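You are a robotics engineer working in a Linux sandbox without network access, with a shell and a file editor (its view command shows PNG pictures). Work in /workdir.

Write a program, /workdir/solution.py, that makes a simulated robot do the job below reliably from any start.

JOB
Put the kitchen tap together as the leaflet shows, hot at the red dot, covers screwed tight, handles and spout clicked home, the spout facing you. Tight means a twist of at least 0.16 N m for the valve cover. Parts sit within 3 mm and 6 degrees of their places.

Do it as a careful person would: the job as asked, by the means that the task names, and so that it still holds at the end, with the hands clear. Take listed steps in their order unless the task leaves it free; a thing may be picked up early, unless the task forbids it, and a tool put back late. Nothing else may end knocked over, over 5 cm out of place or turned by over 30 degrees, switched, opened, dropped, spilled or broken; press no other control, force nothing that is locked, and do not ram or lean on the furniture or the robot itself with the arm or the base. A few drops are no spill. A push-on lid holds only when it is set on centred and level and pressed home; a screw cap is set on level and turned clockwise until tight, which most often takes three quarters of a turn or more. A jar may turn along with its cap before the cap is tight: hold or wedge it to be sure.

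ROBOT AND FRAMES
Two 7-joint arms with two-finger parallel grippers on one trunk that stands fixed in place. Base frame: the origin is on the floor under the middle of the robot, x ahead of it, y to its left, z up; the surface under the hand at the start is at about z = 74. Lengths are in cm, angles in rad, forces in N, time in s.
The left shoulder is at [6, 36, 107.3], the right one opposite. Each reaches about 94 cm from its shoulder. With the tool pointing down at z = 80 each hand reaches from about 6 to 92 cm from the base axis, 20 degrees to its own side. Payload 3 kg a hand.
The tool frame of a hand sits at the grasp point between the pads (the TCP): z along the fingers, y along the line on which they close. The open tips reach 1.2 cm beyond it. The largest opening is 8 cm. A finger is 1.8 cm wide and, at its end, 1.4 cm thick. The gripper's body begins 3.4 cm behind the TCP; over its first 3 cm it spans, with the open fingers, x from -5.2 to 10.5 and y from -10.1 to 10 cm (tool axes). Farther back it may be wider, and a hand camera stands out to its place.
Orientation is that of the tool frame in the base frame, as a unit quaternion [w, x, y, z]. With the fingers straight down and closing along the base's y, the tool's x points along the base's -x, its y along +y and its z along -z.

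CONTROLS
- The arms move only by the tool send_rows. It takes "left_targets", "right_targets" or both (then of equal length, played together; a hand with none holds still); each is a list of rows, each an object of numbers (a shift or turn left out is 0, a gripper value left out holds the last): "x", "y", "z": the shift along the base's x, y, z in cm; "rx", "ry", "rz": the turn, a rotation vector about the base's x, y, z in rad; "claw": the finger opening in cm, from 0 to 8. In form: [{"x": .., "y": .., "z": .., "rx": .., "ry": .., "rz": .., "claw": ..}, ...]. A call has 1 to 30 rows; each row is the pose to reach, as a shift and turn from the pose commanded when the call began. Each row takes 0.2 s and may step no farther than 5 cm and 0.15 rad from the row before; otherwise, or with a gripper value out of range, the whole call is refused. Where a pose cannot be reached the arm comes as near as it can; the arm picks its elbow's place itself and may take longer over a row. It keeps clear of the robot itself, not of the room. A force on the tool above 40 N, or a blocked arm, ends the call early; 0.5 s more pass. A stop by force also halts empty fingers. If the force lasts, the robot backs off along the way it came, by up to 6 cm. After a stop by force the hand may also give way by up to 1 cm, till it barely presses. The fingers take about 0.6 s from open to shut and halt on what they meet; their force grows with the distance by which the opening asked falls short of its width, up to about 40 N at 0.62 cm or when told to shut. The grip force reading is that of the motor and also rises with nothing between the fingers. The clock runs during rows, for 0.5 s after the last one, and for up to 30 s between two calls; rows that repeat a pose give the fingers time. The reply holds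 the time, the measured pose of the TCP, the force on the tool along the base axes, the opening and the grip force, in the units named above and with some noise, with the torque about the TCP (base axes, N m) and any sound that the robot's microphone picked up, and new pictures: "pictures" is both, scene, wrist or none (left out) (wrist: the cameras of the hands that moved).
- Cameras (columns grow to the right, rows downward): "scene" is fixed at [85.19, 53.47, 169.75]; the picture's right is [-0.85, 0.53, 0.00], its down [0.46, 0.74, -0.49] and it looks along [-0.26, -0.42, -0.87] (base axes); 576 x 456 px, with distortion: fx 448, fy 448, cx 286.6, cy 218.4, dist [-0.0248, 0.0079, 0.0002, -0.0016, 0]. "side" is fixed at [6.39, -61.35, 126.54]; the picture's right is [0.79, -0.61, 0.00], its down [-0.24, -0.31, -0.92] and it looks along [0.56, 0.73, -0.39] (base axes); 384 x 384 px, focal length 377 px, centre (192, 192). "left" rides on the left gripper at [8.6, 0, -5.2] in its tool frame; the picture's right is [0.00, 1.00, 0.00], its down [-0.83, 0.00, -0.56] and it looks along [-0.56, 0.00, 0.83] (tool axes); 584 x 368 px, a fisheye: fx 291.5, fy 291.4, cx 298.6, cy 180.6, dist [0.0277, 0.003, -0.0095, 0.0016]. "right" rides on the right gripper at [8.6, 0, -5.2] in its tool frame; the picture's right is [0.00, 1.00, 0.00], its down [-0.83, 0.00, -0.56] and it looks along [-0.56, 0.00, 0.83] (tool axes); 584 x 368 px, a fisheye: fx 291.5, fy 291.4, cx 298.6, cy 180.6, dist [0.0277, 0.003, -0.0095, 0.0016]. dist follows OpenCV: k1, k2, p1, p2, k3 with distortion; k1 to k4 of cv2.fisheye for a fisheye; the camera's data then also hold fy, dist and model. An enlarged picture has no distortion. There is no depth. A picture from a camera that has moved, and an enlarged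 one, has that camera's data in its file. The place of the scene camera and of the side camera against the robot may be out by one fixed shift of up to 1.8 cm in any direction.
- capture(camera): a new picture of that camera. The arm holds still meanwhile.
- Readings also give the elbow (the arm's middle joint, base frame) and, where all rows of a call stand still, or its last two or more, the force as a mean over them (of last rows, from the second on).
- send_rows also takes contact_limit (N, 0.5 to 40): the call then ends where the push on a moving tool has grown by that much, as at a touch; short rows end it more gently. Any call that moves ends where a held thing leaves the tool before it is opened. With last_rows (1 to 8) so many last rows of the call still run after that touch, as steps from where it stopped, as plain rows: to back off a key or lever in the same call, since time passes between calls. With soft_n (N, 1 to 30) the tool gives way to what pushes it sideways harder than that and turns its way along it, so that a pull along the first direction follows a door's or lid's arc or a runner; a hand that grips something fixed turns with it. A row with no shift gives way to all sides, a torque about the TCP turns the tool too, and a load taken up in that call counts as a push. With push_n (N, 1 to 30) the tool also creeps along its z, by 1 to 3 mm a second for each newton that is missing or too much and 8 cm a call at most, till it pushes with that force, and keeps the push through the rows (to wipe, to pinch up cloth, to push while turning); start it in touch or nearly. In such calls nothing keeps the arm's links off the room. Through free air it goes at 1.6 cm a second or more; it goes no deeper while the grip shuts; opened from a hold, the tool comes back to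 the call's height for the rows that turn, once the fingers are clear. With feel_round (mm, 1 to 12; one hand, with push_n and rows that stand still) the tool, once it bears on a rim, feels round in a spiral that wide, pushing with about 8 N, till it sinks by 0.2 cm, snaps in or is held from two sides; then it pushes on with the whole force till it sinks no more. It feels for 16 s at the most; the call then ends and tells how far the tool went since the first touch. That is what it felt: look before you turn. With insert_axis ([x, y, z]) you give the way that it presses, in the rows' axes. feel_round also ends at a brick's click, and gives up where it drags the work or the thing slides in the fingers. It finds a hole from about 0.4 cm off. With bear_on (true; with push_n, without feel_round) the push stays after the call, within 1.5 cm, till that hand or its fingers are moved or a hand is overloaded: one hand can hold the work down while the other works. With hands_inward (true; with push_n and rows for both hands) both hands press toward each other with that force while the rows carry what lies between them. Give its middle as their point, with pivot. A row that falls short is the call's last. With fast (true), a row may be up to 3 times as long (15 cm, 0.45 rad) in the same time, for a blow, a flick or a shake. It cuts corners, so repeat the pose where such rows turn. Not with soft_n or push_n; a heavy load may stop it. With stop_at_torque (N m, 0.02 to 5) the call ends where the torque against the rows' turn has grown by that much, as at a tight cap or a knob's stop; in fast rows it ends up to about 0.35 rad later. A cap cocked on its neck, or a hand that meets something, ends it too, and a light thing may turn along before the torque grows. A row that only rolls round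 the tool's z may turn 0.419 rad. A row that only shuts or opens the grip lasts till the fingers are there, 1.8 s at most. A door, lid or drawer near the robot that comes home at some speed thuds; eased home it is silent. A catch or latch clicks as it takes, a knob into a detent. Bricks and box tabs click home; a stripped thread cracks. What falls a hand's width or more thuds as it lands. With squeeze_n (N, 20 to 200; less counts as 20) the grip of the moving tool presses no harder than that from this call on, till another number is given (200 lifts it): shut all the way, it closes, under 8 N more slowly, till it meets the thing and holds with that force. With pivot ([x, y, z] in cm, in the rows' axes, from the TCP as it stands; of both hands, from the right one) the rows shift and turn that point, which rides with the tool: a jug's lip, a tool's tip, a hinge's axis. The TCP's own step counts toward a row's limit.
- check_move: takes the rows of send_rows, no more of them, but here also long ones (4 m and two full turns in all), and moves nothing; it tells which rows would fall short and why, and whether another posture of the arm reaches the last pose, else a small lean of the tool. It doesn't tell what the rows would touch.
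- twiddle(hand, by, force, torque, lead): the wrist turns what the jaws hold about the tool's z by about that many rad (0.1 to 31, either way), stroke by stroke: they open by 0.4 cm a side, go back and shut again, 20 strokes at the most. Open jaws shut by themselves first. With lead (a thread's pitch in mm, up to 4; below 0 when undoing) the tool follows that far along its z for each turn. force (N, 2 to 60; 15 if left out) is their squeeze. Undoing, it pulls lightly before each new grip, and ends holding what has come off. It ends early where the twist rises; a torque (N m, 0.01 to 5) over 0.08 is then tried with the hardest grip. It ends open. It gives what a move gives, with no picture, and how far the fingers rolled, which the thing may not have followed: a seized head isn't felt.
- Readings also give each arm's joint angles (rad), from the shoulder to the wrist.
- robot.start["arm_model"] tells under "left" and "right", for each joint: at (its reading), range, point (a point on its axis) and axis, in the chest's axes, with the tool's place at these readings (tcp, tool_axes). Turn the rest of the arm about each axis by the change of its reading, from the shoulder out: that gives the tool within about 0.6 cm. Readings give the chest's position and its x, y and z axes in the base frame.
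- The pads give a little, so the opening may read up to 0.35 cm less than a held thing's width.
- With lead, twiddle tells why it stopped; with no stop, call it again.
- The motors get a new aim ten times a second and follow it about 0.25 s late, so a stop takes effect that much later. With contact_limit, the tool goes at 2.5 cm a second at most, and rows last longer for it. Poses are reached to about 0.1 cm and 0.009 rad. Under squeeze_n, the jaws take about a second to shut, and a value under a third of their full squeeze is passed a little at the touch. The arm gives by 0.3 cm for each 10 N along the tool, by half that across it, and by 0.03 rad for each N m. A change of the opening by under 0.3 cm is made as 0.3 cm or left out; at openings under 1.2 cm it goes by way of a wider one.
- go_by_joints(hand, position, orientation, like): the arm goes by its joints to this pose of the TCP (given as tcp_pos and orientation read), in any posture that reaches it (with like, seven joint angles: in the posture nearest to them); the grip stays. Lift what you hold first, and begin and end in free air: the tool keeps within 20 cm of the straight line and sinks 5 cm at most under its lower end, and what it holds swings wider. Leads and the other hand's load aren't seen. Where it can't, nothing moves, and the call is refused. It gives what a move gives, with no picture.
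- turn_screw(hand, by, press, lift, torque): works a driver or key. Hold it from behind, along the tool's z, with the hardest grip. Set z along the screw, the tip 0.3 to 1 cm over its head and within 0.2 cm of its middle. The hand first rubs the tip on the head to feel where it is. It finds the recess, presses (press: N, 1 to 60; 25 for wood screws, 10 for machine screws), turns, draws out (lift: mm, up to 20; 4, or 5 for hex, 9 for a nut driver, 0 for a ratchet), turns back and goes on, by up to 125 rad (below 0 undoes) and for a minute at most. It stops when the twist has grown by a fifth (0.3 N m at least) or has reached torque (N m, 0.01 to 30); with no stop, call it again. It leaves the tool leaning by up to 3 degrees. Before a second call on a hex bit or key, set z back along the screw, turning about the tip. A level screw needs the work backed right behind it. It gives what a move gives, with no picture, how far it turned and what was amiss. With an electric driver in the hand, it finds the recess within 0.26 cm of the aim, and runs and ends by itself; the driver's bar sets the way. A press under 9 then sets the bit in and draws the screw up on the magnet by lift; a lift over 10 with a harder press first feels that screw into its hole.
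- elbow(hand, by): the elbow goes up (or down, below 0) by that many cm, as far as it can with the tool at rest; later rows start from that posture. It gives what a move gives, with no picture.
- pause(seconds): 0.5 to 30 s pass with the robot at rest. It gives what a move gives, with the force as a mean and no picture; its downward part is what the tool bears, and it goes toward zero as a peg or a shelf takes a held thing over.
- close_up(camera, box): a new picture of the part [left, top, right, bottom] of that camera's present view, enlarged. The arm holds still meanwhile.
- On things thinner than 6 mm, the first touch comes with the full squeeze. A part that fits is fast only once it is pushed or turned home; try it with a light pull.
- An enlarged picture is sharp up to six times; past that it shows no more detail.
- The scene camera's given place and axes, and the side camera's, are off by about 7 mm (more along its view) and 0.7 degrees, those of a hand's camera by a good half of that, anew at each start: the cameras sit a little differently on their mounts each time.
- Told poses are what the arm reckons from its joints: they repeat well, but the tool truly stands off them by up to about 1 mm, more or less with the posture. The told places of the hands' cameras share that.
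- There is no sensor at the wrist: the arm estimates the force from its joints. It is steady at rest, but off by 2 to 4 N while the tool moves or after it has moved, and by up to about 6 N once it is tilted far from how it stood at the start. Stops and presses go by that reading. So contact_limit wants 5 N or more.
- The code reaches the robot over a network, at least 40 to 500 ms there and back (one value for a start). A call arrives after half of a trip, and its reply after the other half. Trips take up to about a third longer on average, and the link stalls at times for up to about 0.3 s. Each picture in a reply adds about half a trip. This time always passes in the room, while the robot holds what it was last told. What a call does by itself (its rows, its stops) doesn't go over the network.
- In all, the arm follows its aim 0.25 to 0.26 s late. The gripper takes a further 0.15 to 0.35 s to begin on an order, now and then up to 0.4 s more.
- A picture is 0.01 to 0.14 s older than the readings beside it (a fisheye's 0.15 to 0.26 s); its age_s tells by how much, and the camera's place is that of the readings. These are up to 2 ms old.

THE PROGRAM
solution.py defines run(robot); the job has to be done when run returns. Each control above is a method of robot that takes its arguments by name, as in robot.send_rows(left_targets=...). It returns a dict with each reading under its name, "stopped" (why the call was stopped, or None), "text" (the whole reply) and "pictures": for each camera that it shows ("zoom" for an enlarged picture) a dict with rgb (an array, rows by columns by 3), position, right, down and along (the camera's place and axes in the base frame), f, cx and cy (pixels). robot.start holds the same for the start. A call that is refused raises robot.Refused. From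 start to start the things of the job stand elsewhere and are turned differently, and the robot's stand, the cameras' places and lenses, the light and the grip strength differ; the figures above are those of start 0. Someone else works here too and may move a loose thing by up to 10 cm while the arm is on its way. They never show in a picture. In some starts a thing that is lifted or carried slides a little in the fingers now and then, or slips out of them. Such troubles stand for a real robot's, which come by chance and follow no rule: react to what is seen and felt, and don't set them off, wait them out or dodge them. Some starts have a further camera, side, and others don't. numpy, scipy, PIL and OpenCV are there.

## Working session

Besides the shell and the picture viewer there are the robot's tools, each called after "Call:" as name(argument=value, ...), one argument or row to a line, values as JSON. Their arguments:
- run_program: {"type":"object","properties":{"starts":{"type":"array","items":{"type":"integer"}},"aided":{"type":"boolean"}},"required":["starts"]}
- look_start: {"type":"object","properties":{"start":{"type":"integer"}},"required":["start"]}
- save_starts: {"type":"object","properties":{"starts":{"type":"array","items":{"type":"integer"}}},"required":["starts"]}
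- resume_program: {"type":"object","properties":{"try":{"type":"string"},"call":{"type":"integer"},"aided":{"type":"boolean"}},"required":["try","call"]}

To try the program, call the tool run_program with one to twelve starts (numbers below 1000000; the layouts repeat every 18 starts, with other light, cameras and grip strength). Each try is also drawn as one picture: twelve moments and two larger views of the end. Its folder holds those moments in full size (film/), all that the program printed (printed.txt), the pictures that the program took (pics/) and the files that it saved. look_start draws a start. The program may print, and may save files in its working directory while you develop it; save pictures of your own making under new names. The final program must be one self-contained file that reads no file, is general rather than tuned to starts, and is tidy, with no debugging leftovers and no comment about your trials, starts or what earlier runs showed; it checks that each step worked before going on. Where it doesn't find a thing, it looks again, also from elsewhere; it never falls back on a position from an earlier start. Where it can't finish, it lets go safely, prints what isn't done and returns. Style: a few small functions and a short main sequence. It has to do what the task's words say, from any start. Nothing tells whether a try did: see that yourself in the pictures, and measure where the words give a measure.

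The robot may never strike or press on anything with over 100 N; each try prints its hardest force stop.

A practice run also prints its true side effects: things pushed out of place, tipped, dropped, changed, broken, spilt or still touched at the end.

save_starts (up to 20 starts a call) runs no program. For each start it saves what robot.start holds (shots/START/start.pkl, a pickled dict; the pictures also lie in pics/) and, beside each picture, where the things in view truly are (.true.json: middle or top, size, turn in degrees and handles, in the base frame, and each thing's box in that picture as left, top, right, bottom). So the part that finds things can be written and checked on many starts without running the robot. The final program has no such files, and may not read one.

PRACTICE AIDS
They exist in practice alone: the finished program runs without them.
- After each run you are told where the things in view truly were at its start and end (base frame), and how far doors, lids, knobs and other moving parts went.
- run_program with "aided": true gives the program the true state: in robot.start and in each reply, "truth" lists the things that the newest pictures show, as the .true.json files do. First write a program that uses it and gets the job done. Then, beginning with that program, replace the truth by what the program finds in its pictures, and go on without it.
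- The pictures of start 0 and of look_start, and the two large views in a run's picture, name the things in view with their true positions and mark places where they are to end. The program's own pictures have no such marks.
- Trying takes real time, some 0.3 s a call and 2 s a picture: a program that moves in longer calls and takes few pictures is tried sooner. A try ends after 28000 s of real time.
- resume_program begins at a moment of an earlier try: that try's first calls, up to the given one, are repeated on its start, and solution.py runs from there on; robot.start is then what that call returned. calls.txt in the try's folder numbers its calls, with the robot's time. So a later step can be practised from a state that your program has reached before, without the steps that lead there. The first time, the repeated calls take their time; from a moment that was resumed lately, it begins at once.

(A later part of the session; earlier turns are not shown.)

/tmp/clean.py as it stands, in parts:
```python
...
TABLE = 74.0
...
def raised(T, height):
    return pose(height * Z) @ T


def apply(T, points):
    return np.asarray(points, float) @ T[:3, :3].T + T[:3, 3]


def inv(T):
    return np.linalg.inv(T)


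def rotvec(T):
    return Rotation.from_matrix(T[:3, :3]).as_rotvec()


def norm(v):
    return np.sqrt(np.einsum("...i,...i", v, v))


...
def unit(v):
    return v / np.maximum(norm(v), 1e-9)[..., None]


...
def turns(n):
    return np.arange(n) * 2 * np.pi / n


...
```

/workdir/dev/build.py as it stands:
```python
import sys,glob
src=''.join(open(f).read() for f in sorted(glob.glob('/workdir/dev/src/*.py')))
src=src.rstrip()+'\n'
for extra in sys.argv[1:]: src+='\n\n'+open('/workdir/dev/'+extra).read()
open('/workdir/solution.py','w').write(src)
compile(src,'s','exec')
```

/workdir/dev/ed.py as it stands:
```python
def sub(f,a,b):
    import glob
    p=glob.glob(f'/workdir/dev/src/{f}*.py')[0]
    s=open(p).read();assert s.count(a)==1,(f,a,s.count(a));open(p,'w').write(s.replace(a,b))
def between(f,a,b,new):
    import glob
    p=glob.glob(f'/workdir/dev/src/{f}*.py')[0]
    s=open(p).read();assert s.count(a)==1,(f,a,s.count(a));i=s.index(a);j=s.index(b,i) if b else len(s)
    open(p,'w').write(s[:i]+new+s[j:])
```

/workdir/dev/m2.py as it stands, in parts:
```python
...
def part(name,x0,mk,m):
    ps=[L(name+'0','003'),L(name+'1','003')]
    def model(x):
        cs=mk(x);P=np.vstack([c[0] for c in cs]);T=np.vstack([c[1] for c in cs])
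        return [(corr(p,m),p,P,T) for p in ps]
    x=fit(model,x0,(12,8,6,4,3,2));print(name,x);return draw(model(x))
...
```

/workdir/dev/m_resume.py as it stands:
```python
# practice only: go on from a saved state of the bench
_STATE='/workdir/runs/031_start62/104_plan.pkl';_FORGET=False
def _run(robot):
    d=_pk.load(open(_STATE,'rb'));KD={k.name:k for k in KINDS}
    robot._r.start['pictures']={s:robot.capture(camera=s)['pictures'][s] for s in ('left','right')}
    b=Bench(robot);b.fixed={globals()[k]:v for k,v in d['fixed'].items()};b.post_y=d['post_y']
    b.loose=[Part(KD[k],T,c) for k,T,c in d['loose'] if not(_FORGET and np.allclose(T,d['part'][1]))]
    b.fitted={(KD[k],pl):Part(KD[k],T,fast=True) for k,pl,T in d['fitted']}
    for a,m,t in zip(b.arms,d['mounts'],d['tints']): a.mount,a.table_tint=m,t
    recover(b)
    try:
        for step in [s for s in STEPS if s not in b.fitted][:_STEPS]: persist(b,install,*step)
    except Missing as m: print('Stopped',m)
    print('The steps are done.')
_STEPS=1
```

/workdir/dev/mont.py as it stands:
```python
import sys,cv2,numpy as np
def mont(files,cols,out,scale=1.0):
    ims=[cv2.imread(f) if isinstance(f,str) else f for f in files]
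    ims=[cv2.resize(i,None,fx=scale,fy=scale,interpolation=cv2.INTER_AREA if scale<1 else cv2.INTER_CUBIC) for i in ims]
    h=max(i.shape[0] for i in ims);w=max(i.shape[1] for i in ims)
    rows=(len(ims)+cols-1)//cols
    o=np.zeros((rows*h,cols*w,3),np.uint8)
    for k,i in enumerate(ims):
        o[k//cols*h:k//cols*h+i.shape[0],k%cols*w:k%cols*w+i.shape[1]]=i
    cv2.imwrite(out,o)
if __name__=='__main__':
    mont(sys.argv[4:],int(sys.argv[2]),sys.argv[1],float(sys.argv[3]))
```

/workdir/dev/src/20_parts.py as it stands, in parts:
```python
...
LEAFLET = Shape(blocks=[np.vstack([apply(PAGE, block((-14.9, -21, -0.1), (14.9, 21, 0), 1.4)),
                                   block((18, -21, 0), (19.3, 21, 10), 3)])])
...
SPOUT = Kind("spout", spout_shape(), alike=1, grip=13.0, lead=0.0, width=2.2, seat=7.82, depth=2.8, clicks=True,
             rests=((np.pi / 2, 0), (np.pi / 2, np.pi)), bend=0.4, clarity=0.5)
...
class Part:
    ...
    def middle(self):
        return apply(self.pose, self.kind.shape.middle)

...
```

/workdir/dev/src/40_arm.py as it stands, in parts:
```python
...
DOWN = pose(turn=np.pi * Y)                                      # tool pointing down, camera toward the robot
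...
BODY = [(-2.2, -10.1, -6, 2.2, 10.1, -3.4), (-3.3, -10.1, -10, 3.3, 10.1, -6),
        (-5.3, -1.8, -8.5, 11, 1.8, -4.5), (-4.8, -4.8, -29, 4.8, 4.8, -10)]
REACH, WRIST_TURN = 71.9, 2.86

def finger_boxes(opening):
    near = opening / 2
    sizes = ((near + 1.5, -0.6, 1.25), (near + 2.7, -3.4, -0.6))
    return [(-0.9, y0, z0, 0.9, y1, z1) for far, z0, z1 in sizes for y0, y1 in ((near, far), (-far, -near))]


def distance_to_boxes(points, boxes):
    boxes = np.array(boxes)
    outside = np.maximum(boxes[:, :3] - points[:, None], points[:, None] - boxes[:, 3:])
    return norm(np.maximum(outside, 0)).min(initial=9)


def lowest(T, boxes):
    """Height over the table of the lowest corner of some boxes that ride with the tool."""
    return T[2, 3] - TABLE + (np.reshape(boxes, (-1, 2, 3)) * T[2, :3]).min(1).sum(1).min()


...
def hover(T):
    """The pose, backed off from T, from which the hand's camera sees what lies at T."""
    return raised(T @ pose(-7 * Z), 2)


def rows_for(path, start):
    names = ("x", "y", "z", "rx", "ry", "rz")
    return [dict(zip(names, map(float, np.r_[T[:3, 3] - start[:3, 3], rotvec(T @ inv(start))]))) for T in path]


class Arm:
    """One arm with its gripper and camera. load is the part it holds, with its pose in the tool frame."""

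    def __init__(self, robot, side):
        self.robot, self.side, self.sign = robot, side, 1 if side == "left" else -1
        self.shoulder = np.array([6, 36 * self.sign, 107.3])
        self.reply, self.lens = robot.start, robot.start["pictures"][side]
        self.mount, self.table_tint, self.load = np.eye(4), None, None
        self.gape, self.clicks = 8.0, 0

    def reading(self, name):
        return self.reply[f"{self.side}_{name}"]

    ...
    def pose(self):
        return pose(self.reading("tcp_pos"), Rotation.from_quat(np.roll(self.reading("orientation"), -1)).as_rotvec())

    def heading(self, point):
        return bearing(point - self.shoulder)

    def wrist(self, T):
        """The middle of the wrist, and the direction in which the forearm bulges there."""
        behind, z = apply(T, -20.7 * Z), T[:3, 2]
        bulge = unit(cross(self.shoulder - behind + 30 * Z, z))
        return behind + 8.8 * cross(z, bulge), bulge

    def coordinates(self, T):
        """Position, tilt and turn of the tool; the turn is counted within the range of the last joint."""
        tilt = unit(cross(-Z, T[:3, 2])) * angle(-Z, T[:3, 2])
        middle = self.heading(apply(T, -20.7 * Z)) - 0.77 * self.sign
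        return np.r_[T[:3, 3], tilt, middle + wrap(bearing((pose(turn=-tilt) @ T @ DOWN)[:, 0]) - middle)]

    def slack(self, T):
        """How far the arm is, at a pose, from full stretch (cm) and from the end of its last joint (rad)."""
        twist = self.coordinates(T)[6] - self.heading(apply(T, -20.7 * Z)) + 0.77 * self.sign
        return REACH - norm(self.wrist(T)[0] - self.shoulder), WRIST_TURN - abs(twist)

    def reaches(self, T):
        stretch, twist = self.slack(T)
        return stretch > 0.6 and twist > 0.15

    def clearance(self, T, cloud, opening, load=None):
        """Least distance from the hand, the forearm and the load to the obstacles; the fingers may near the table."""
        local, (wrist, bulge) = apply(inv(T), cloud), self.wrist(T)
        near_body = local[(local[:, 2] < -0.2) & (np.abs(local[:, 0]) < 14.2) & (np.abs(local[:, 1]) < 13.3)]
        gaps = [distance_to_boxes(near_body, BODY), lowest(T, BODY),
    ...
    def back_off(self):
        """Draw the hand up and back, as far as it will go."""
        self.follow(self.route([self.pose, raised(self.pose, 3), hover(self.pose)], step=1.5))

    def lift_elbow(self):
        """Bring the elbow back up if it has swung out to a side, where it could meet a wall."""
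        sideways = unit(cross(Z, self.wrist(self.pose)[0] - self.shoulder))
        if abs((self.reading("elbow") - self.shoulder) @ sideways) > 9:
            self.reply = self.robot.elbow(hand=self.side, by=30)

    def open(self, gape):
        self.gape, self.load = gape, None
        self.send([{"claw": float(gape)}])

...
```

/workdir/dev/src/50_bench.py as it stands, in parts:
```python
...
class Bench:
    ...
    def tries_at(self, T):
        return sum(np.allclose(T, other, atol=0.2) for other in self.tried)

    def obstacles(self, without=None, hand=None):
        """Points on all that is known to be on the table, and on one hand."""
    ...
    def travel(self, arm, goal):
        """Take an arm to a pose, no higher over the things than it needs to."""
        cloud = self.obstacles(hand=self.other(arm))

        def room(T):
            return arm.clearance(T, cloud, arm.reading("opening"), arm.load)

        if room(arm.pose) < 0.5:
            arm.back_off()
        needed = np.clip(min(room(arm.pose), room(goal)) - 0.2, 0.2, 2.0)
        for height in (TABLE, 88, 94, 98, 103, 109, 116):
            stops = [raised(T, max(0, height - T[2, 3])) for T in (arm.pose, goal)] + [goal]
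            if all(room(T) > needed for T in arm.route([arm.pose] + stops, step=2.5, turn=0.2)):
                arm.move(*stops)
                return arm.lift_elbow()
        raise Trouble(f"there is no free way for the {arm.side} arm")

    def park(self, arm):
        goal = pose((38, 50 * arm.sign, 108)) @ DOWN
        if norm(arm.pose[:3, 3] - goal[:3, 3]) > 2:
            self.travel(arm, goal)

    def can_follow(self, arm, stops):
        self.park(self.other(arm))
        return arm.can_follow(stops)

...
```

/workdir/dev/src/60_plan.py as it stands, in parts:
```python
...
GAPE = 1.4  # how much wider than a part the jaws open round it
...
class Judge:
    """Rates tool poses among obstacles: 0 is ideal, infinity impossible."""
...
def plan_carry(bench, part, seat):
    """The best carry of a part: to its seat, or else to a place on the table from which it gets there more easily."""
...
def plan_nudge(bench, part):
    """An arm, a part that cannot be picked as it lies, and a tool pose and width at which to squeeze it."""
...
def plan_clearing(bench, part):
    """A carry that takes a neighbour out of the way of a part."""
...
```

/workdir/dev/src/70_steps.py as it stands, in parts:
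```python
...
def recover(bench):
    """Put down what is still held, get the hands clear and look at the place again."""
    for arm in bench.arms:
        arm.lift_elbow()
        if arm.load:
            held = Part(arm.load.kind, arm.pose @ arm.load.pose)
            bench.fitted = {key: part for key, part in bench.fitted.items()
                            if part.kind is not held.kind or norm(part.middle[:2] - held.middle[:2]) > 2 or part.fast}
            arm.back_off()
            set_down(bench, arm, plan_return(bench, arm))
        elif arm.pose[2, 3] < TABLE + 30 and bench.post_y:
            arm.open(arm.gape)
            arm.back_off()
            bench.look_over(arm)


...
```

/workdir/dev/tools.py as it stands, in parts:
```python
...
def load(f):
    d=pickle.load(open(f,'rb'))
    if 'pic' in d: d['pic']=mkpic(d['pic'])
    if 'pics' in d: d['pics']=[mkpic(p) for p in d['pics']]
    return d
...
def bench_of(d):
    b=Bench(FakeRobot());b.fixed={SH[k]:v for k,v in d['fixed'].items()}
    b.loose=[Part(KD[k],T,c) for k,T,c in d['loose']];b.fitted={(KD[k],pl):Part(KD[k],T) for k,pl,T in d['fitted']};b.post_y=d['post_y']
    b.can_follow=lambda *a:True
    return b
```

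View /workdir/runs/047_start65/film.png

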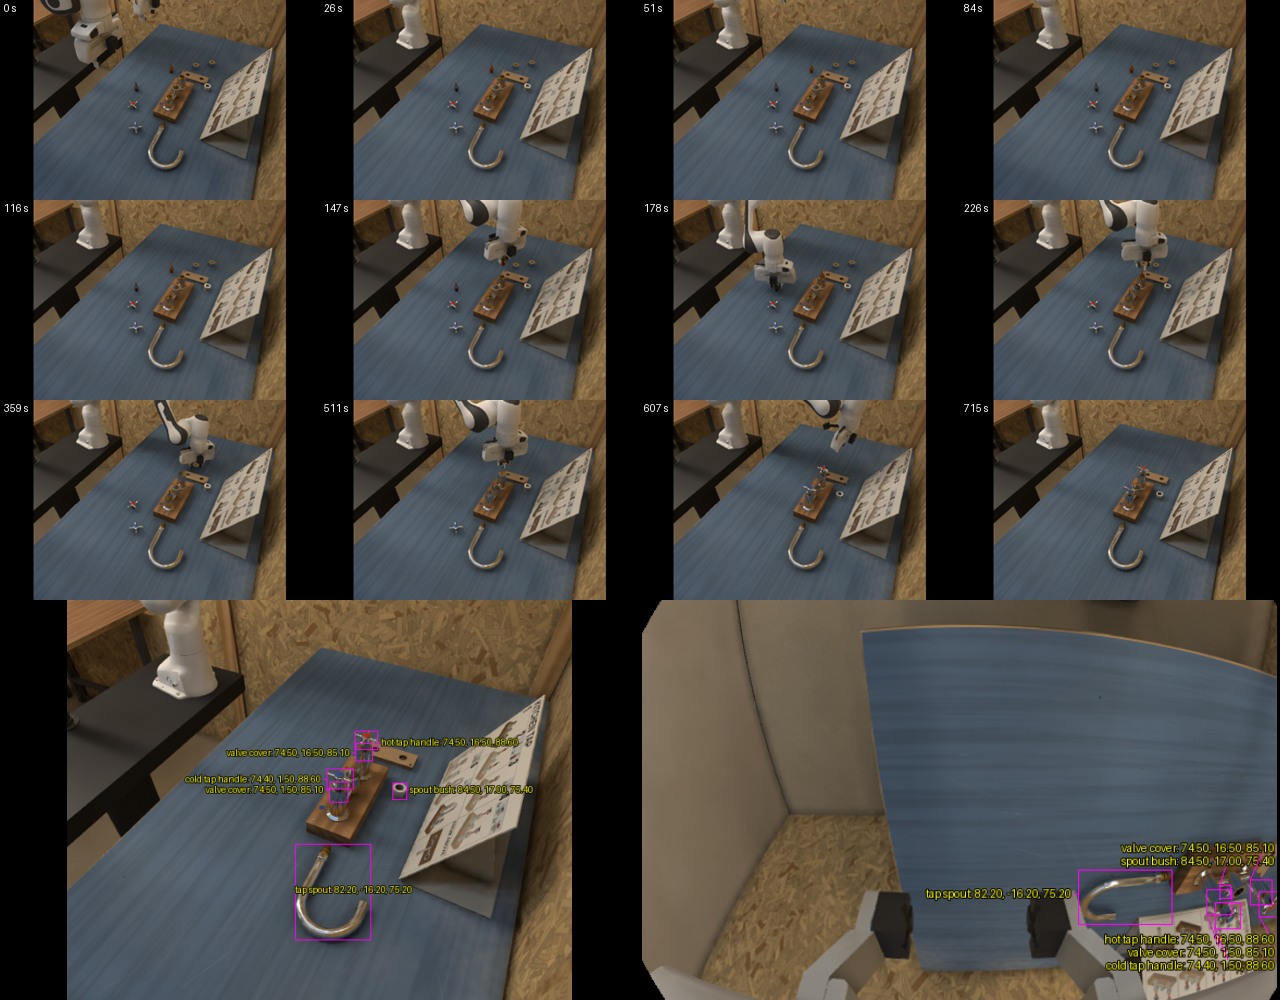

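```bash
cd /workdir; sed -n 23,62p runs/047_start73/log.txt | cut -c1-170; grep "^\[\(9[0-9]\|1[0-4][0-9]\)," runs/047_start73/joints.txt | cut -c1-50 | head -40; cat dev/v.py; ls runs/047_start73/pics | sed -n 40,62p | tr '\n' ' '
```

```text
Trying again: the valve slipped out of the fingers.
   recognise 16 0.88 valve hot [  70.17    7.91   74.93   85.37 -124.03] cpu 2.2
PLAN #91 valve hot [70.2  7.9 74.9 85.4] None cpu 4.2
NUDGE ('left', array([68.3,  9.7, 75.6, -0. ,  0. ,  0. , -1.6]), np.float64(4.7))
   fit 18 check_place valve 0.91 [  70.12    7.95   74.93   85.37 -124.09]
   fit 19 check_place valve 0.88 [  70.13    7.9    74.93   85.37 -124.09]
Trying again: the left arm met something.
   recognise 20 0.86 valve hot [  69.91    7.67   74.93   85.37 -133.88] cpu 2.2
PLAN #106 valve hot [69.9  7.7 74.9 85.4] None cpu 4.8
NUDGE ('left', array([68. ,  9.9, 75.6, -0. ,  0. ,  0. , -1.6]), np.float64(3.6))
   fit 22 check_place valve 0.88 [  69.83    7.66   74.93   85.37 -134.42]
   fit 23 check_place valve 0.9 [  69.84    7.64   74.93   85.37 -134.36]
  # 115 send_ro 220.0 STOP the force on the tool passed its limit at 40 N (the readings
Trying again: the left arm met something.
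   recognise 24 0.89 valve hot [  69.7     7.65   74.93   85.37 -133.87] cpu 2.8
PLAN #121 valve hot [69.7  7.6 74.9 85.4] None cpu 5.6
NUDGE ('left', array([67.8,  9.9, 75.6, -0. ,  0. ,  0. , -1.6]), np.float64(3.6))
   fit 26 check_place valve 0.9 [  69.65    7.64   74.93   85.37 -133.94]
   fit 27 check_place valve 0.91 [  69.67    7.62   74.93   85.37 -133.56]
Trying again: the left arm met something.
   recognise 28 0.93 valve hot [  69.52    7.64   74.93   85.37 -134.23] cpu 2.7
PLAN #136 valve hot [69.5  7.6 74.9 85.4] None cpu 4.9
NUDGE ('left', array([67.6,  9.9, 75.6, -0. , -0. ,  0. , -1.3]), np.float64(2.3))
   fit 30 check_place valve 0.92 [  69.47    7.61   74.93   85.37 -134.3 ]
   fit 31 check_place valve 0.92 [  69.48    7.65   74.93   85.37 -134.11]
   recognise 32 0.94 valve hot [  65.49    7.67   74.93   85.37 -133.02] cpu 2.4
PLAN #153 valve hot [65.5  7.7 74.9 85.4] ('right', 0.8, array([61.6, 11.6, 75.7, -0.6, -0.6,  2.3]), array([44.9, -0.3, 79.6,  0.7, -0.2,  1.3]), 0) cpu 0.5
   fit 34 check_place valve 0.94 [  65.44    7.62   74.93   85.37 -133.06]
   fit 35 check_place valve 0.95 [  65.44    7.61   74.93   85.37 -133.1 ]
   fit 36 check_load valve 0.73 [  43.74   -4.33   81.34    0.42 -164.88]
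   fit 37 check_load valve 0.77 [  43.71   -4.43   81.34    1.39 -164.89]
   load True 0.71 [0.04 0.03 0.07] [-0. -0. -0.] true-fit None
  push 6 left -0.01 off [-0.02  0.07] F [-1.3, -1.0, 1.7] True
   recognise 38 0.98 valve hot [44.96  0.01 74.    0.   15.3 ] cpu 2.1
PLAN #176 valve hot [45.  0. 74.  0.] ('left', 2.2, array([45. ,  0. , 77.5, -0. , -0. , -1.3]), array([69.5,  1.5, 86. , -0. , -0. , -1.6]), 0) cpu 1.6
   fit 40 check_place valve 0.92 [44.97  0.05 74.    0.   15.27]
   fit 41 check_place valve 0.96 [44.98  0.06 74.    0.   15.31]
   fit 42 check_load valve 0.89 [69.41  1.5  91.49  0.04  0.76]
   fit 43 check_load valve 0.89 [69.41  1.51 91.49  0.14  0.61]
   load True 2.18 [ 0.02 -0.02 -0.06] [ 0.   -0.   -0.01] true-fit None
[93, "left", [68.51, 10.08, 97.12], [32.2, 29.3, 1
[94, "left", [68.29, 9.75, 84.57], [33.09, 33.71, 
[97, "left", [68.3, 9.78, 80.04], [34.5, 33.3, 122
[99, "left", [68.29, 9.76, 75.56], [35.8, 32.71, 1
[100, "left", [68.31, 9.73, 75.56], [35.8, 32.52, 
[101, "left", [68.33, 9.72, 75.55], [35.81, 32.4, 
[102, "left", [68.33, 9.73, 75.55], [35.81, 32.5, 
[103, "left", [68.34, 9.68, 84.51], [33.11, 33.28,
[104, "left", [65.84, 10.8, 97.09], [30.2, 30.2, 1
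[108, "left", [65.85, 10.8, 97.08], [30.2, 30.2, 1
[109, "left", [68.03, 9.9, 84.58], [32.9, 33.62, 1
[112, "left", [68.03, 9.86, 80.02], [34.29, 33.0, 
[114, "left", [67.99, 9.88, 75.61], [35.62, 32.52,
[115, "left", [68.02, 9.86, 75.62], [35.5, 32.39, 
[116, "left", [68.02, 9.85, 75.64], [35.49, 32.21,
[117, "left", [68.02, 9.85, 75.64], [35.49, 32.3, 
[118, "left", [67.93, 9.91, 84.65], [32.71, 33.3, 
[119, "left", [65.39, 10.9, 97.1], [29.81, 30.2, 1
[123, "left", [65.39, 10.9, 97.09], [29.81, 30.2, 
[124, "left", [67.8, 9.84, 84.58], [32.69, 33.42, 
[127, "left", [67.82, 9.88, 79.96], [34.29, 32.9, 
[129, "left", [67.81, 9.86, 75.55], [35.5, 32.4, 1
[130, "left", [67.84, 9.86, 75.55], [35.5, 32.3, 1
[131, "left", [67.83, 9.86, 75.56], [35.4, 32.1, 1
[132, "left", [67.83, 9.85, 75.56], [35.43, 32.21,
[133, "left", [67.74, 9.91, 84.5], [32.6, 33.09, 1
[134, "left", [65.21, 10.98, 97.15], [29.59, 30.18
[138, "left", [65.22, 10.98, 97.15], [29.59, 30.18
[139, "left", [67.67, 9.89, 84.54], [32.49, 32.81,
[142, "left", [67.58, 9.91, 80.1], [33.8, 32.2, 12
[144, "left", [67.59, 9.91, 75.51], [35.19, 31.61,
[145, "left", [67.57, 9.91, 75.53], [35.19, 31.61,
[146, "left", [63.58, 9.91, 75.52], [33.98, 31.81,
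[147, "left", [63.58, 9.91, 75.52], [33.98, 31.81,
[148, "left", [63.55, 9.95, 84.49], [30.49, 32.81,
[149, "left", [61.04, 11.05, 97.12], [26.82, 30.9,
from tools import *
import os
run=glob.glob(f'/workdir/runs/{sys.argv[1]}')[0];cols=int(sys.argv[2]);scale=float(sys.argv[3]);ims=[]
for n in sys.argv[4:]:
    for f in sorted(glob.glob(f'{run}/{int(n):03d}_*.pkl' if n.isdigit() else f'{run}/*_{n}.pkl')):
        d=load(f)
        for p in d.get('pics') or [d['pic']]:
            ims.append(sq(overlay(p,[(SH[d['kind']],d['pose'])] if d.get('kind') else [],text=f"{os.path.basename(f)[:-4]} {d.get('kind')} {d.get('score',0):.2f}")))
mont(ims,cols,'/workdir/dev/a.png',scale)
037_zoom.png 038_zoom.json 038_zoom.png 044_zoom.json 044_zoom.png 045_zoom.json 045_zoom.png 046_zoom.json 046_zoom.png 048_zoom.json 048_zoom.png 049_zoom.json 049_zoom.png 052_zoom.json 052_zoom.png 053_zoom.json 053_zoom.png 056_zoom.json 056_zoom.png 057_zoom.json 057_zoom.png 059_zoom.json 059_zoom.png 
```

```bash
cd /workdir; grep -v "fit .*genexpr\|recognise" runs/047_start75/log.txt | cut -c1-190 | sed -n 8,75p
```

```text
SURVEY 0
  loose [('cover', '', 52.8, 32.2), ('cover', '', 66.9, 37.1), ('valve', 'hot', 54.3, 23.0), ('handle', 'cold', 41.4, -7.6), ('handle', 'hot', 57.9, -15.1), ('bush', '', 76.7, 1.3), ('valve'
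PLAN #75 valve hot [54.3 23.  74.   0. ] ('left', 2.2, array([54.3, 23. , 77.5, -0. , -0. , -0.9]), array([64.6, 11.6, 86. , -0. ,  0. , -1.6]), 0) cpu 1.4
   fit 13 check_place valve 0.98 [54.31 22.96 74.    0.   36.79]
   fit 14 check_place valve 0.99 [54.32 22.89 74.    0.   36.98]
   fit 15 check_load valve 0.95 [64.69 11.55 91.5   0.26 -0.47]
   fit 16 check_load valve 0.93 [64.68 11.57 91.5   0.16 -0.57]
   load True 2.16 [ 0.07  0.04 -0.04] [0.   0.   0.01] true-fit None
   fit 17 socket_shift POST 1.18 [64.56 11.57 74.    0.   -0.27]
  shift [-0.01  0.01  0.  ]
  push 8 left 0.02 off [-0.06 -0.06] F [-0.5, -1.3, -0.5] True
  seen valve True (0.02, 0)
PLAN #96 valve cold [85.7 39.7 74.   0. ] ('left', 2.2, array([85.6, 40. , 77.4, -0.3, -0.2, -1.1]), array([64.5, -3.1, 85.9, -0.3,  0. , -1.6]), 0) cpu 0.4
   fit 24 check_place valve 1.0 [85.6  39.6  74.    0.   29.68]
   fit 25 check_place valve 0.92 [85.61 39.61 74.    0.   29.78]
   fit 26 check_load valve 1.02 [64.45 -1.03 91.12  0.69  0.96]
   fit 27 check_load valve 1.05 [64.45 -0.99 91.13  0.92 -0.58]
   load True 2.16 [ 0.01  0.04 -0.05] [ 0.    0.   -0.02] true-fit None
   fit 28 socket_shift POST 1.16 [64.57 -3.4  74.    0.   -0.29]
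  shift [0.07 0.03 0.  ]
  push 8 left 0.08 off [-0.01  0.02] F [0.3, 2.1, 0.0] False
  seen valve True (0.02, -2)
PLAN #117 cover  [66.9 37.1 74.   0. ] ('left', 3.8, array([66.9, 37.1, 76. , -0. , -0. , -0.6]), array([64.6, 11.6, 85.8, -0. , -0. , -1.1]), 0) cpu 2.1
   fit 35 check_place cover 1.03 [66.81 37.07 74.    0.   -2.31]
   fit 36 check_place cover 0.98 [66.8  37.05 74.    0.   -2.37]
   fit 37 check_load cover 0.95 [ 64.62  11.64  92.88   0.08 -30.23]
   fit 38 check_load cover 0.95 [ 64.62  11.65  92.88   0.11 -30.31]
  LOAD True 3.76 [ 0.09  0.05 -0.1 ] [-0.  0. -0.] true-fit None
   fit 39 socket_shift VALVE_HEAD 0.7 [64.57 11.53 82.47  0.   -0.11]
  shift [-0.01 -0.04  0.  ]
  push 8 left 0.57 off [0.01 0.01] F [1.2, -1.4, -2.4] True
  seen cover False (0.5, 0)
  touch screw_tight left [64.6 11.6 86.2 -0.  -0.   0.  -1.2]
  # 142 twiddle 310.3 fingers rolled: 18.675
  # 143 twiddle 337.3 fingers rolled: 1.204 STOP the twist at the wrist rose to the torque asked for
  seen cover True (0.04, 0)
PLAN #148 cover  [52.8 32.1 74.   0. ] ('left', 3.8, array([52.8, 32.1, 76. , -0. , -0. , -0.9]), array([64.5, -3.4, 85.8, -0. , -0. , -1.3]), 0) cpu 3.6
   fit 51 check_place cover 1.05 [52.79 32.08 74.    0.    4.57]
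   fit 52 check_place cover 1.04 [52.82 32.08 74.    0.   -2.27]
   fit 53 check_load cover 0.92 [ 64.6   -3.43  92.84   0.16 -30.15]
   fit 54 check_load cover 0.91 [ 64.59  -3.42  92.85   0.05 -30.13]
   load True 3.72 [ 0.04  0.03 -0.06] [-0. -0.  0.] true-fit None
   fit 55 socket_shift VALVE_HEAD 0.92 [64.57 -3.38 82.47  0.   -2.29]
  shift [0.06 0.06 0.  ]
  push 8 left 0.59 off [-0.04  0.05] F [-0.3, 2.2, 0.2] True
  seen cover False (0.55, 1)
  touch screw_tight left [64.5 -3.4 86.2 -0.  -0.   0.  -1.4]
  # 173 twiddle 456.3 fingers rolled: 18.675
  # 174 twiddle 479.0 fingers rolled: 0.035 STOP the twist at the wrist rose to the torque asked for
  seen cover True (0.04, 2)
PLAN #180 handle hot [ 57.9 -15.1  74.    0. ] ('right', 2.7, array([ 57.9, -15.1,  76.4,   0. ,  -0. ,   0.7]), array([64.6, 11.6, 89.4,  0. , -0. ,  0.8]), 0) cpu 0.5
   fit 67 check_place handle 0.7 [ 58.1  -15.23  74.     0.    -6.19]
   fit 68 check_place handle 0.63 [ 58.14 -15.27  74.     0.    -6.54]
   fit 69 check_load handle 0.58 [64.66 11.57 95.99  0.17 -0.66]
   fit 70 check_load handle 0.57 [64.68 11.59 95.96  0.34 -0.8 ]
   load True 2.68 [-0.01 -0.04  0.04] [-0.   -0.    0.01] true-fit None
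   fit 71 socket_shift STEM 0.96 [64.52 11.47 82.47  0.   -0.1 ]
  shift [-0.06 -0.09  0.  ]
  push 8 left 0.08 off [0.08 0.04] F [-1.3, -0.9, 0.1] True
  # 196 send_ro 523.9 heard: snap
  push 30 left -0.03 off [0.01 0.04] F [-1.2, -0.9, 0.5] True
  seen handle True (-0.13, 0)
PLAN #201 handle cold [41.4 -7.6 74.   0. ] ('right', 2.7, array([41.4, -7.6, 76.4,  0. ,  0. ,  1.8]), array([64.5, -3.4, 89.4,  0. , -0. ,  0.8]), 0) cpu 0.6
   fit 78 check_place handle 0.75 [41.56 -7.82 74.    0.   60.2 ]
   fit 79 check_place handle 0.68 [41.6  -7.85 74.    0.   60.25]
   fit 80 check_load handle 0.55 [64.57 -3.39 95.94  0.53 -0.67]
   fit 81 check_load handle 0.62 [64.61 -3.37 95.95  1.31 -0.77]
   load True 2.68 [-0.02 -0.01  0.05] [-0.    0.    0.01] true-fit None
```

```bash
cd /workdir/dev; cat ed.py; cat > e1.py <<'E'
from ed import *
sub('40','REACH, WRIST_TURN = 71.9, 2.86','FOLDED, STRETCHED, WRIST_TURN = 25.0, 71.9, 2.86                 # from shoulder to wrist; last joint, to either side')
between('40','def rows_for(path, start):','class Arm:','''def rows_for(path, start):
    """The rows of a path; their turns run on past half a revolution."""
    rows, turn = [], np.zeros(3)
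    for T in path:
        short = rotvec(T @ inv(start))
        turn = min(short, short - 2 * np.pi * unit(short), key=lambda other: norm(other - turn))
        rows.append(dict(zip(("x", "y", "z", "rx", "ry", "rz"), map(float, np.r_[T[:3, 3] - start[:3, 3], turn]))))
    return rows


''')
between('40','    def slack(self, T):','    def reaches(self, T):','''    def slack(self, T):
        """How far the arm is, at a pose, from the ends of its elbow's range (cm) and of its last joint (rad)."""
        twist = self.coordinates(T)[6] - self.heading(apply(T, -20.7 * Z)) + 0.77 * self.sign
        span = norm(self.wrist(T)[0] - self.shoulder)
        return min(STRETCHED - span, span - FOLDED), WRIST_TURN - abs(twist)

    def drawn_in(self, T):
        """The same pose, or one nearer to the shoulder at that height if the arm would be at full stretch."""
        out = self.wrist(T)[0] - self.shoulder
        beyond = norm(out[:2]) - np.sqrt((STRETCHED - 1.5) ** 2 - out[2] ** 2)
        return pose(-max(beyond, 0) * unit(out * (1, 1, 0))) @ T

''')
sub('40','''    def open(self, gape):''','''    def untwist(self):
        """Bring the arm back to its usual posture if its wrist has flipped over."""
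        if abs(self.reading("joint angles")[4]) > 2.2:
            self.back_off()
            self.reply = self.robot.go_by_joints(hand=self.side, position=self.home, orientation=[0, 0, 1, 0],
                                                 like=list(self.robot.start[f"{self.side}_joint angles"]))

    def open(self, gape):''')
sub('40','self.shoulder = np.array([6, 36 * self.sign, 107.3])','self.shoulder, self.home = np.array([6, 36 * self.sign, 107.3]), [38, 50 * self.sign, 108]')
sub('50','''            return arm.clearance(T, cloud, arm.reading("opening"), arm.load)
''','''            return min(arm.clearance(T, cloud, arm.reading("opening"), arm.load), arm.slack(T)[0] + 2)
''')
sub('50','stops = [raised(T, max(0, height - T[2, 3])) for T in (arm.pose, goal)] + [goal]','stops = [arm.drawn_in(raised(T, max(0, height - T[2, 3]))) for T in (arm.pose, goal)] + [goal]')
sub('50','''        goal = pose((38, 50 * arm.sign, 108)) @ DOWN
        if norm(arm.pose[:3, 3] - goal[:3, 3]) > 2:
            self.travel(arm, goal)''','''        if norm(arm.pose[:3, 3] - arm.home) > 2:
            self.travel(arm, pose(arm.home) @ DOWN)''')
sub('70','''        arm.lift_elbow()
        if arm.load:''','''        arm.untwist()
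        arm.lift_elbow()
        if arm.load:''')
E
python3 e1.py; grep -n REACH src/*.py *.py | head
```

```text
def sub(f,a,b):
    import glob
    p=glob.glob(f'/workdir/dev/src/{f}*.py')[0]
    s=open(p).read();assert s.count(a)==1,(f,a,s.count(a));open(p,'w').write(s.replace(a,b))
def between(f,a,b,new):
    import glob
    p=glob.glob(f'/workdir/dev/src/{f}*.py')[0]
    s=open(p).read();assert s.count(a)==1,(f,a,s.count(a));i=s.index(a);j=s.index(b,i) if b else len(s)
    open(p,'w').write(s[:i]+new+s[j:])
e1.py:2:sub('40','REACH, WRIST_TURN = 71.9, 2.86','FOLDED, STRETCHED, WRIST_TURN = 25.0, 71.9, 2.86                 # from shoulder to wrist; last joint, to either side')
```

```bash
cd /workdir/dev; cat > t33.py <<'E'
from tools import *
import time
rng=np.random.default_rng(int(sys.argv[1]));N=int(sys.argv[2])
files=sorted(glob.glob('/workdir/runs/047_*/*_plan.pkl')+glob.glob('/workdir/runs/031_*/*_plan.pkl'))
n=0;res={};bad=[]
while n<N:
    f=files[rng.integers(len(files))];d=load(f)
    if not d['args']: continue
    b=bench_of(d);part=[p for p in b.loose if np.allclose(p.pose,d['part'][1])][0]
    if part.tilt>.1 and part.kind is not SPOUT: continue
    a=rng.uniform(0,6.283);r=rng.uniform(4,10)
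    part.pose=pose((r*np.cos(a),r*np.sin(a),0))@part.pose
    cloud=b.obstacles(without=part);cloud=cloud[cloud[:,2]<TABLE+7]
    if norm(cloud[:,None,:2]-part.cloud[::3,:2]).min()<2.0 or abs(apply(inv(b.tap),part.middle)[:2]/(5.5,13)).max()<1: continue
    if LEAFLET in b.fixed:
        l=apply(inv(b.fixed[LEAFLET]),part.middle)
        if l[0]>-2 and abs(l[1])<22: continue
    n+=1
    if part.middle[0]<70 and norm(cloud[:,:2]-part.middle[:2]).min()>13 and part.middle[0]>42 and part.kind is not SPOUT: how='easy'
    else: how='carry' if plan_carry(b,part,d['args'][0]) else 'nudge' if plan_nudge(b,part) else 'clear' if plan_clearing(b,part) else 'none'
    res[how]=res.get(how,0)+1
    if how not in('carry','easy'):
        print(how,f[14:],part.kind.name,part.middle.round(1),apply(inv(b.tap),part.middle).round(1),flush=True);bad.append((how,f,part.pose))
print(res);pickle.dump(bad,open(f'bad{sys.argv[1]}.pkl','wb'))
E
export OMP_NUM_THREADS=1 OPENBLAS_NUM_THREADS=1; (timeout 560 python3 t33.py 1 300 > o1.txt 2>&1 &) ; timeout 560 python3 t33.py 2 300 > o2.txt 2>&1; sleep 15; cat o1.txt o2.txt
```

```text
none 047_start76/033_plan.pkl valve [89.7  2.3 77. ] [15.3  8.1  3. ]
none 047_start65/088_plan.pkl bush [87.4 18.8 75.4] [12.8  9.9  1.5]
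none 047_start66/057_plan.pkl cover [93.5 30.  75.3] [24.1 30.9  1.3]
{'easy': 67, 'carry': 230, 'none': 3}
none 031_start57/023_plan.pkl valve [94.5 40.6 77. ] [30.  36.7  3. ]
none 031_start59/050_plan.pkl cover [99.1 30.6 75.3] [24.5 31.6  1.3]
none 047_start65/088_plan.pkl bush [89.  20.2 75.4] [14.5 11.2  1.5]
none 031_start59/050_plan.pkl cover [96.2 24.8 75.3] [21.6 25.8  1.3]
none 047_start66/052_plan.pkl cover [91.  33.8 75.3] [21.7 34.7  1.3]
{'easy': 62, 'carry': 233, 'none': 5}
```

```bash
cd /workdir/dev; cat > t34.py <<'E'
from tools import *
import time
bad=pickle.load(open('bad1.pkl','rb'))+pickle.load(open('bad2.pkl','rb'))
d=load('/workdir/runs/047_start65/092_noplan.pkl');bad.append(('x','/workdir/runs/047_start65/092_noplan.pkl',d['part'][1]))
def straddles(part):
    for yaw, roll, pitch in product(turns(24), (0,.2,-.2,.4,-.4), np.linspace(-0.8, 0.8, 17)):
      for shift in (0,.7,-.7):
        T = pose(part.middle, yaw * Z) @ pose(shift * X, pitch * Y) @ pose(turn=roll*X) @ DOWN
        T = raised(T, part.floor + 0.3 - lowest(T, finger_boxes(min(8,2*part.kind.shape.middle[2]+3))))
        cloud = apply(inv(T), part.cloud)
        between = cloud[(np.abs(cloud[:, 0]) < 1.2)&(cloud[:,2]<1), 1]
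        if len(between) > 8 and np.ptp(between) + GAPE < 8 and distance_to_boxes(cloud, BODY) > 0.3:
            yield T @ pose((between.min() + between.max()) / 2 * Y), np.ptp(between),(round(yaw,2),roll,round(pitch,1),shift)
for how,f,T in bad:
    d=load(f);b=bench_of(d);part=[p for p in b.loose if np.allclose(p.pose,d['part'][1])][0];part.pose=T
    j=Judge(b.obstacles(without=part));t=time.time()
    o=sorted(((j(arm,T,w+GAPE),arm.side,k,round(w,1)) for (T,w,k),arm in product(straddles(part),b.arms)),key=lambda o:o[0])
    print(part.kind.name,part.middle.round(1),sum(x[0]<99 for x in o),[x for x in o[:2] if x[0]<99],round(time.time()-t,1))
E
python3 t34.py
```

```text
valve [89.7  2.3 77. ] 0 [] 1.4
bush [87.4 18.8 75.4] 18 [(np.float64(1.6790089151365724), 'left', (np.float64(6.02), -0.4, np.float64(-0.3), -0.7), np.float64(3.3)), (np.float64(1.7815498568458872), 'left', (np.float64(3.4), 0.4, np.float64(0.1), 0.7), np.float64(3.2))] 3.4
cover [93.5 30.  75.3] 0 [] 2.0
valve [94.5 40.6 77. ] 0 [] 1.5
cover [99.1 30.6 75.3] 0 [] 1.8
bush [89.  20.2 75.4] 9 [(np.float64(2.453402880694275), 'left', (np.float64(6.02), -0.4, np.float64(-0.4), -0.7), np.float64(3.4)), (np.float64(2.8126710616224884), 'left', (np.float64(4.19), 0.4, np.float64(-0.2), 0), np.float64(3.5))] 2.9
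cover [96.2 24.8 75.3] 0 [] 1.8
cover [91.  33.8 75.3] 79 [(np.float64(0.8407314446928984), 'left', (np.float64(4.45), 0.4, np.float64(0.0), 0), np.float64(0.6)), (np.float64(0.9411375248994546), 'left', (np.float64(4.45), 0.4, np.float64(-0.1), 0), np.float64(0.5))] 2.7
bush [84.5 17.  75.4] 22 [(np.float64(1.3734307311978204), 'left', (np.float64(6.02), -0.4, np.float64(-0.2), 0.7), np.float64(3.5)), (np.float64(1.707981066295697), 'left', (np.float64(3.4), 0.4, np.float64(-0.1), 0.7), np.float64(3.5))] 4.0
```

```bash
cd /workdir/dev; cat > e1.py <<'E'
from ed import *
between('60','def straddles(part):','class Judge:','''def straddles(part):
    """Tool poses with a finger low down on each side of a part, however it lies, each with its width there."""
    shifts, pitches, leans = (0, 0.7, -0.7, 1.4, -1.4), np.linspace(-0.8, 0.8, 9), (0, 0.35, -0.35)
    for yaw, shift, pitch, lean in product(turns(24), shifts, pitches, leans):
        T = pose(part.middle, yaw * Z) @ pose(shift * X, pitch * Y) @ pose(turn=lean * X) @ DOWN
        T = raised(T, part.floor + 0.3 - lowest(T, finger_boxes(5)))
        cloud = apply(inv(T), part.cloud)
        between = cloud[np.abs(cloud[:, 0]) < 1.2, 1]
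        if len(between) > 8 and np.ptp(between) + GAPE < 8 and distance_to_boxes(cloud, BODY) > 0.3:
            T = T @ pose((between.min() + between.max()) / 2 * Y)
            yield raised(T, part.floor + 0.3 - lowest(T, finger_boxes(np.ptp(between) + GAPE))), np.ptp(between)


''')
E
python3 e1.py; cat > t34.py <<'E'
from tools import *
import time
bad=pickle.load(open('bad1.pkl','rb'))+pickle.load(open('bad2.pkl','rb'))
for f in ('047_start65/092_noplan.pkl','047_start73/017_noplan.pkl'):
    d=load('/workdir/runs/'+f);bad.append(('x','/workdir/runs/'+f,d['part'][1]))
for how,f,T in bad:
    d=load(f);b=bench_of(d);part=[p for p in b.loose if np.allclose(p.pose,d['part'][1])][0];part.pose=T
    t=time.time();r=plan_nudge(b,part)
    print(part.kind.name,part.middle.round(1),r and (r[0].side,r[0].coordinates(r[2]).round(2),r[3],r[2][2,1]),round(time.time()-t,1))
E
python3 t34.py; sed -i "s#^_STATE=.*#_STATE='/workdir/runs/047_start65/092_noplan.pkl';_FORGET=False#; s/^_STEPS=.*/_STEPS=2/" m_resume.py; python3 build.py dbg.py m_resume.py
```

```text
valve [89.7  2.3 77. ] None 0.7
bush [87.4 18.8 75.4] ('left', array([87.38, 19.14, 77.01, -0.35, -0.19,  0.  , -0.04]), np.float64(3.830407594467124), np.float64(-0.3360626807021292)) 1.9
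cover [93.5 30.  75.3] None 1.2
valve [94.5 40.6 77. ] None 0.8
cover [99.1 30.6 75.3] None 1.0
bush [89.  20.2 75.4] ('left', array([89.14, 20.42, 77.02, -0.45, -0.28,  0.  , -0.33]), np.float64(3.7589358065408582), np.float64(-0.31582979537632794)) 1.7
cover [96.2 24.8 75.3] None 1.0
cover [91.  33.8 75.3] ('left', array([90.42, 33.72, 77.11, -0.19, -0.35,  0.  , -1.54]), np.float64(4.4345255491010676), np.float64(0.3360626807021292)) 1.5
bush [84.5 17.  75.4] ('left', array([84.59, 17.23, 77.01, -0.39, -0.09,  0.  , -0.3 ]), np.float64(3.804776887099253), np.float64(-0.3360626807021292)) 2.2
valve [67.7  9.7 75.2] ('left', array([67.73,  9.74, 76.98, -0.  , -0.35,  0.  , -1.57]), np.float64(4.366236890944222), np.float64(0.34289780745545134)) 4.0
```

Call:
resume_program(
  try="047_start65",
  call=233,
)

```text
start 65: the program ran to its end; ended at 911 s after 148 calls; force stops 0; side effects: none; picture: runs/048_start65/film.png
truly, at the start (base frame, cm): hot tap valve middle [63.8, 29.1, 77.0], turned 56.0 degrees; cold tap valve middle [53.5, 7.3, 77.0], turned -71.0 degrees; spout bush middle [86.3, 24.4, 75.4], turned -80.0 degrees; valve cover middle [82.7, 45.8, 75.3], turned -98.0 degrees; hot tap handle middle [58.1, -3.6, 75.6], turned -24.0 degrees; valve cover middle [74.9, 39.2, 75.3], turned -154.0 degrees; cold tap handle middle [66.1, -14.4, 75.6], turned 36.0 degrees; tap spout middle [82.2, -16.2, 75.2], turned -124.0 degrees
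truly, at the end (base frame, cm): hot tap valve middle [74.5, 16.5, 85.5], turned 90.0 degrees; cold tap valve middle [74.4, 1.5, 85.5], turned -29.0 degrees; spout bush middle [74.6, 9.0, 83.3], turned 73.0 degrees; valve cover middle [74.5, 16.5, 85.1], turned -152.0 degrees; hot tap handle middle [74.5, 16.5, 88.6], turned -1.0 degrees; valve cover middle [74.5, 1.5, 85.1], turned 179.0 degrees; cold tap handle middle [74.4, 1.5, 88.6], turned 0.0 degrees; tap spout middle [68.5, 9.0, 91.9], turned -90.0 degrees
The steps are done.
```

```bash
cd /workdir/dev; cat > e1.py <<'E'
from ed import *
between('60','    judge = Judge(bench.obstacles(without=part))\n    options = [(judge(arm, T, width + GAPE) + 0.3','def plan_clearing','''    judge = Judge(bench.obstacles(without=part))

    def cost(arm, T, width):
        awkward = 0.3 * width + norm(T[:2, 3] - part.middle[:2]) + 6 * abs(T[2, 1])
        return judge(arm, T, width + GAPE) + awkward + 2 * bench.tries_at(T)

    options = [(arm, T, width) for (T, width), arm in product(straddles(part), bench.arms)]
    for arm, T, width in sorted(options, key=lambda option: cost(*option))[:30]:
        if cost(arm, T, width) < np.inf and bench.can_follow(arm, [hover(T), T]):
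            return arm, part, T, width
    return None


''')
E
python3 e1.py; python3 t34.py | tail -2; ls ../runs/047_start70/*_plan.pkl | tail -3;  sed -i "s#^_STATE=.*#_STATE='/workdir/runs/047_start70/108_plan.pkl';_FORGET=False#; s/^_STEPS=.*/_STEPS=2/" m_resume.py; python3 build.py dbg.py m_resume.py
```

```text
bush [84.5 17.  75.4] ('left', array([84.59, 17.23, 77.01, -0.39, -0.09,  0.  , -0.3 ]), np.float64(3.804776887099253), np.float64(-0.3360626807021292)) 2.2
valve [67.7  9.7 75.2] ('left', array([68.33,  9.74, 75.55, -0.  ,  0.  ,  0.  , -1.57]), np.float64(4.6765083056695005), np.float64(0.0)) 4.0
../runs/047_start70/092_plan.pkl
../runs/047_start70/108_plan.pkl
../runs/047_start70/112_plan.pkl
```

Call:
resume_program(
  try="047_start70",
  call=273,
)

```text
start 70: the program ran to its end; ended at 744 s after 33 calls; force stops 0; side effects: none; picture: runs/049_start70/film.png
truly, at the start (base frame, cm): hot tap valve middle [83.6, 0.0, 77.0], turned -109.0 degrees; cold tap valve middle [51.5, 8.4, 77.0], turned -123.0 degrees; spout bush middle [52.1, -10.3, 75.4], turned -150.0 degrees; valve cover middle [84.2, 27.2, 75.3], turned 35.0 degrees; hot tap handle middle [52.9, -19.5, 75.6], turned -35.0 degrees; valve cover middle [57.7, 9.3, 75.3], turned 162.0 degrees; cold tap handle middle [69.0, -39.4, 75.6], turned -152.0 degrees; tap spout middle [83.4, -30.2, 75.2], turned -118.0 degrees
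truly, at the end (base frame, cm): hot tap valve middle [69.5, 6.5, 85.5], turned -30.0 degrees; cold tap valve middle [69.5, -8.5, 85.5], turned -90.0 degrees; spout bush middle [69.6, -0.9, 83.2], turned -178.0 degrees; valve cover middle [69.5, 6.5, 85.1], turned -13.0 degrees; hot tap handle middle [69.5, 6.5, 88.6], turned 0.0 degrees; valve cover middle [69.5, -8.5, 85.1], turned 151.0 degrees; cold tap handle middle [69.5, -8.5, 88.6], turned 180.0 degrees; tap spout middle [63.5, -1.0, 91.9], turned -90.0 degrees
The steps are done.
```

```bash
cd /workdir/dev; cut -c1-200 ../runs/049_start70/log.txt | grep -v genexpr;  sed -i "s#^_STATE=.*#_STATE='/workdir/runs/047_start70/112_plan.pkl';_FORGET=True#" m_resume.py; python3 build.py dbg.py m_resume.py
```

```text
PLAN #7 spout  [ 75.6 -21.3  75.2  90. ] ('right', 2.2, array([ 78.7, -36.3,  75.6,   0.3,   0.2,   2.1]), array([69. , -1.4, 97.2,  1.2, -0.2, -1.3]), 0) cpu 0.1
   fit 2 check_place spout 0.56 [  75.92  -21.38   75.25   90.   -171.86]
   fit 3 check_place spout 0.48 [  76.56  -20.01   75.25   90.   -174.24]
   fit 4 sight_spout spout 0.67 [72.06 -1.27 88.52 10.23  0.67]
   fit 5 sight_spout spout 0.66 [72.05 -1.27 88.51 10.16  0.78]
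   fit 6 sight_spout spout 0.64 [72.05 -1.26 88.52 10.19  1.15]
   fit 7 sight_spout spout 0.62 [72.04 -1.25 88.53 10.34  2.2 ]
   fit 8 sight_spout spout 0.68 [72.06 -1.27 88.52 10.29  0.58]
   fit 9 sight_spout spout 0.67 [72.06 -1.27 88.52 10.24  0.68]
   fit 10 sight_spout spout 0.64 [72.05 -1.26 88.51 10.17  1.12]
   fit 11 sight_spout spout 0.62 [72.05 -1.25 88.54 10.34  1.86]
   fit 12 sight_spout SPIGOT 0.73 [72.03 -1.19 88.63 10.29  0.58]
  LOAD True 2.32 [-0.46  0.67  0.1 ] [-0.05 -0.01 -0.17] true-fit None
   fit 13 socket_shift FLANGE 1.13 [69.58 -1.04 81.8   0.   -0.25]
  shift [0.08 0.02 0.  ]
  push 8 left 0.19 off [ 0.07 -0.03] F [-1.2, -0.8, 0.2] True
  # 28 send_ro 731.4 heard: snap
  push 30 left -0.06 off [-0.12  0.06] F [-0.6, 0.0, 0.2] True
  seen spout True (-0.01, 0)
The steps are done.
cpu 9
```

Call:
resume_program(
  try="047_start70",
  call=319,
)

```text
start 70: the program ran to its end; ended at 899 s after 76 calls; force stops 0; side effects: none; picture: runs/050_start70/film.png
truly, at the start (base frame, cm): hot tap valve middle [83.6, 0.0, 77.0], turned -109.0 degrees; cold tap valve middle [51.5, 8.4, 77.0], turned -123.0 degrees; spout bush middle [52.1, -10.3, 75.4], turned -150.0 degrees; valve cover middle [84.2, 27.2, 75.3], turned 35.0 degrees; hot tap handle middle [52.9, -19.5, 75.6], turned -35.0 degrees; valve cover middle [57.7, 9.3, 75.3], turned 162.0 degrees; cold tap handle middle [69.0, -39.4, 75.6], turned -152.0 degrees; tap spout middle [83.4, -30.2, 75.2], turned -118.0 degrees
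truly, at the end (base frame, cm): cold tap valve middle [69.5, -8.5, 85.5], turned -90.0 degrees; spout bush middle [69.6, -0.9, 83.3], turned -178.0 degrees; valve cover middle [69.5, 6.5, 85.1], turned -13.0 degrees; hot tap handle middle [69.5, 6.5, 88.6], turned 0.0 degrees; valve cover middle [69.5, -8.5, 85.1], turned 151.0 degrees; cold tap handle middle [69.5, -8.5, 88.6], turned 180.0 degrees; tap spout middle [63.5, -1.0, 91.9], turned -90.0 degrees
The steps are done.
```

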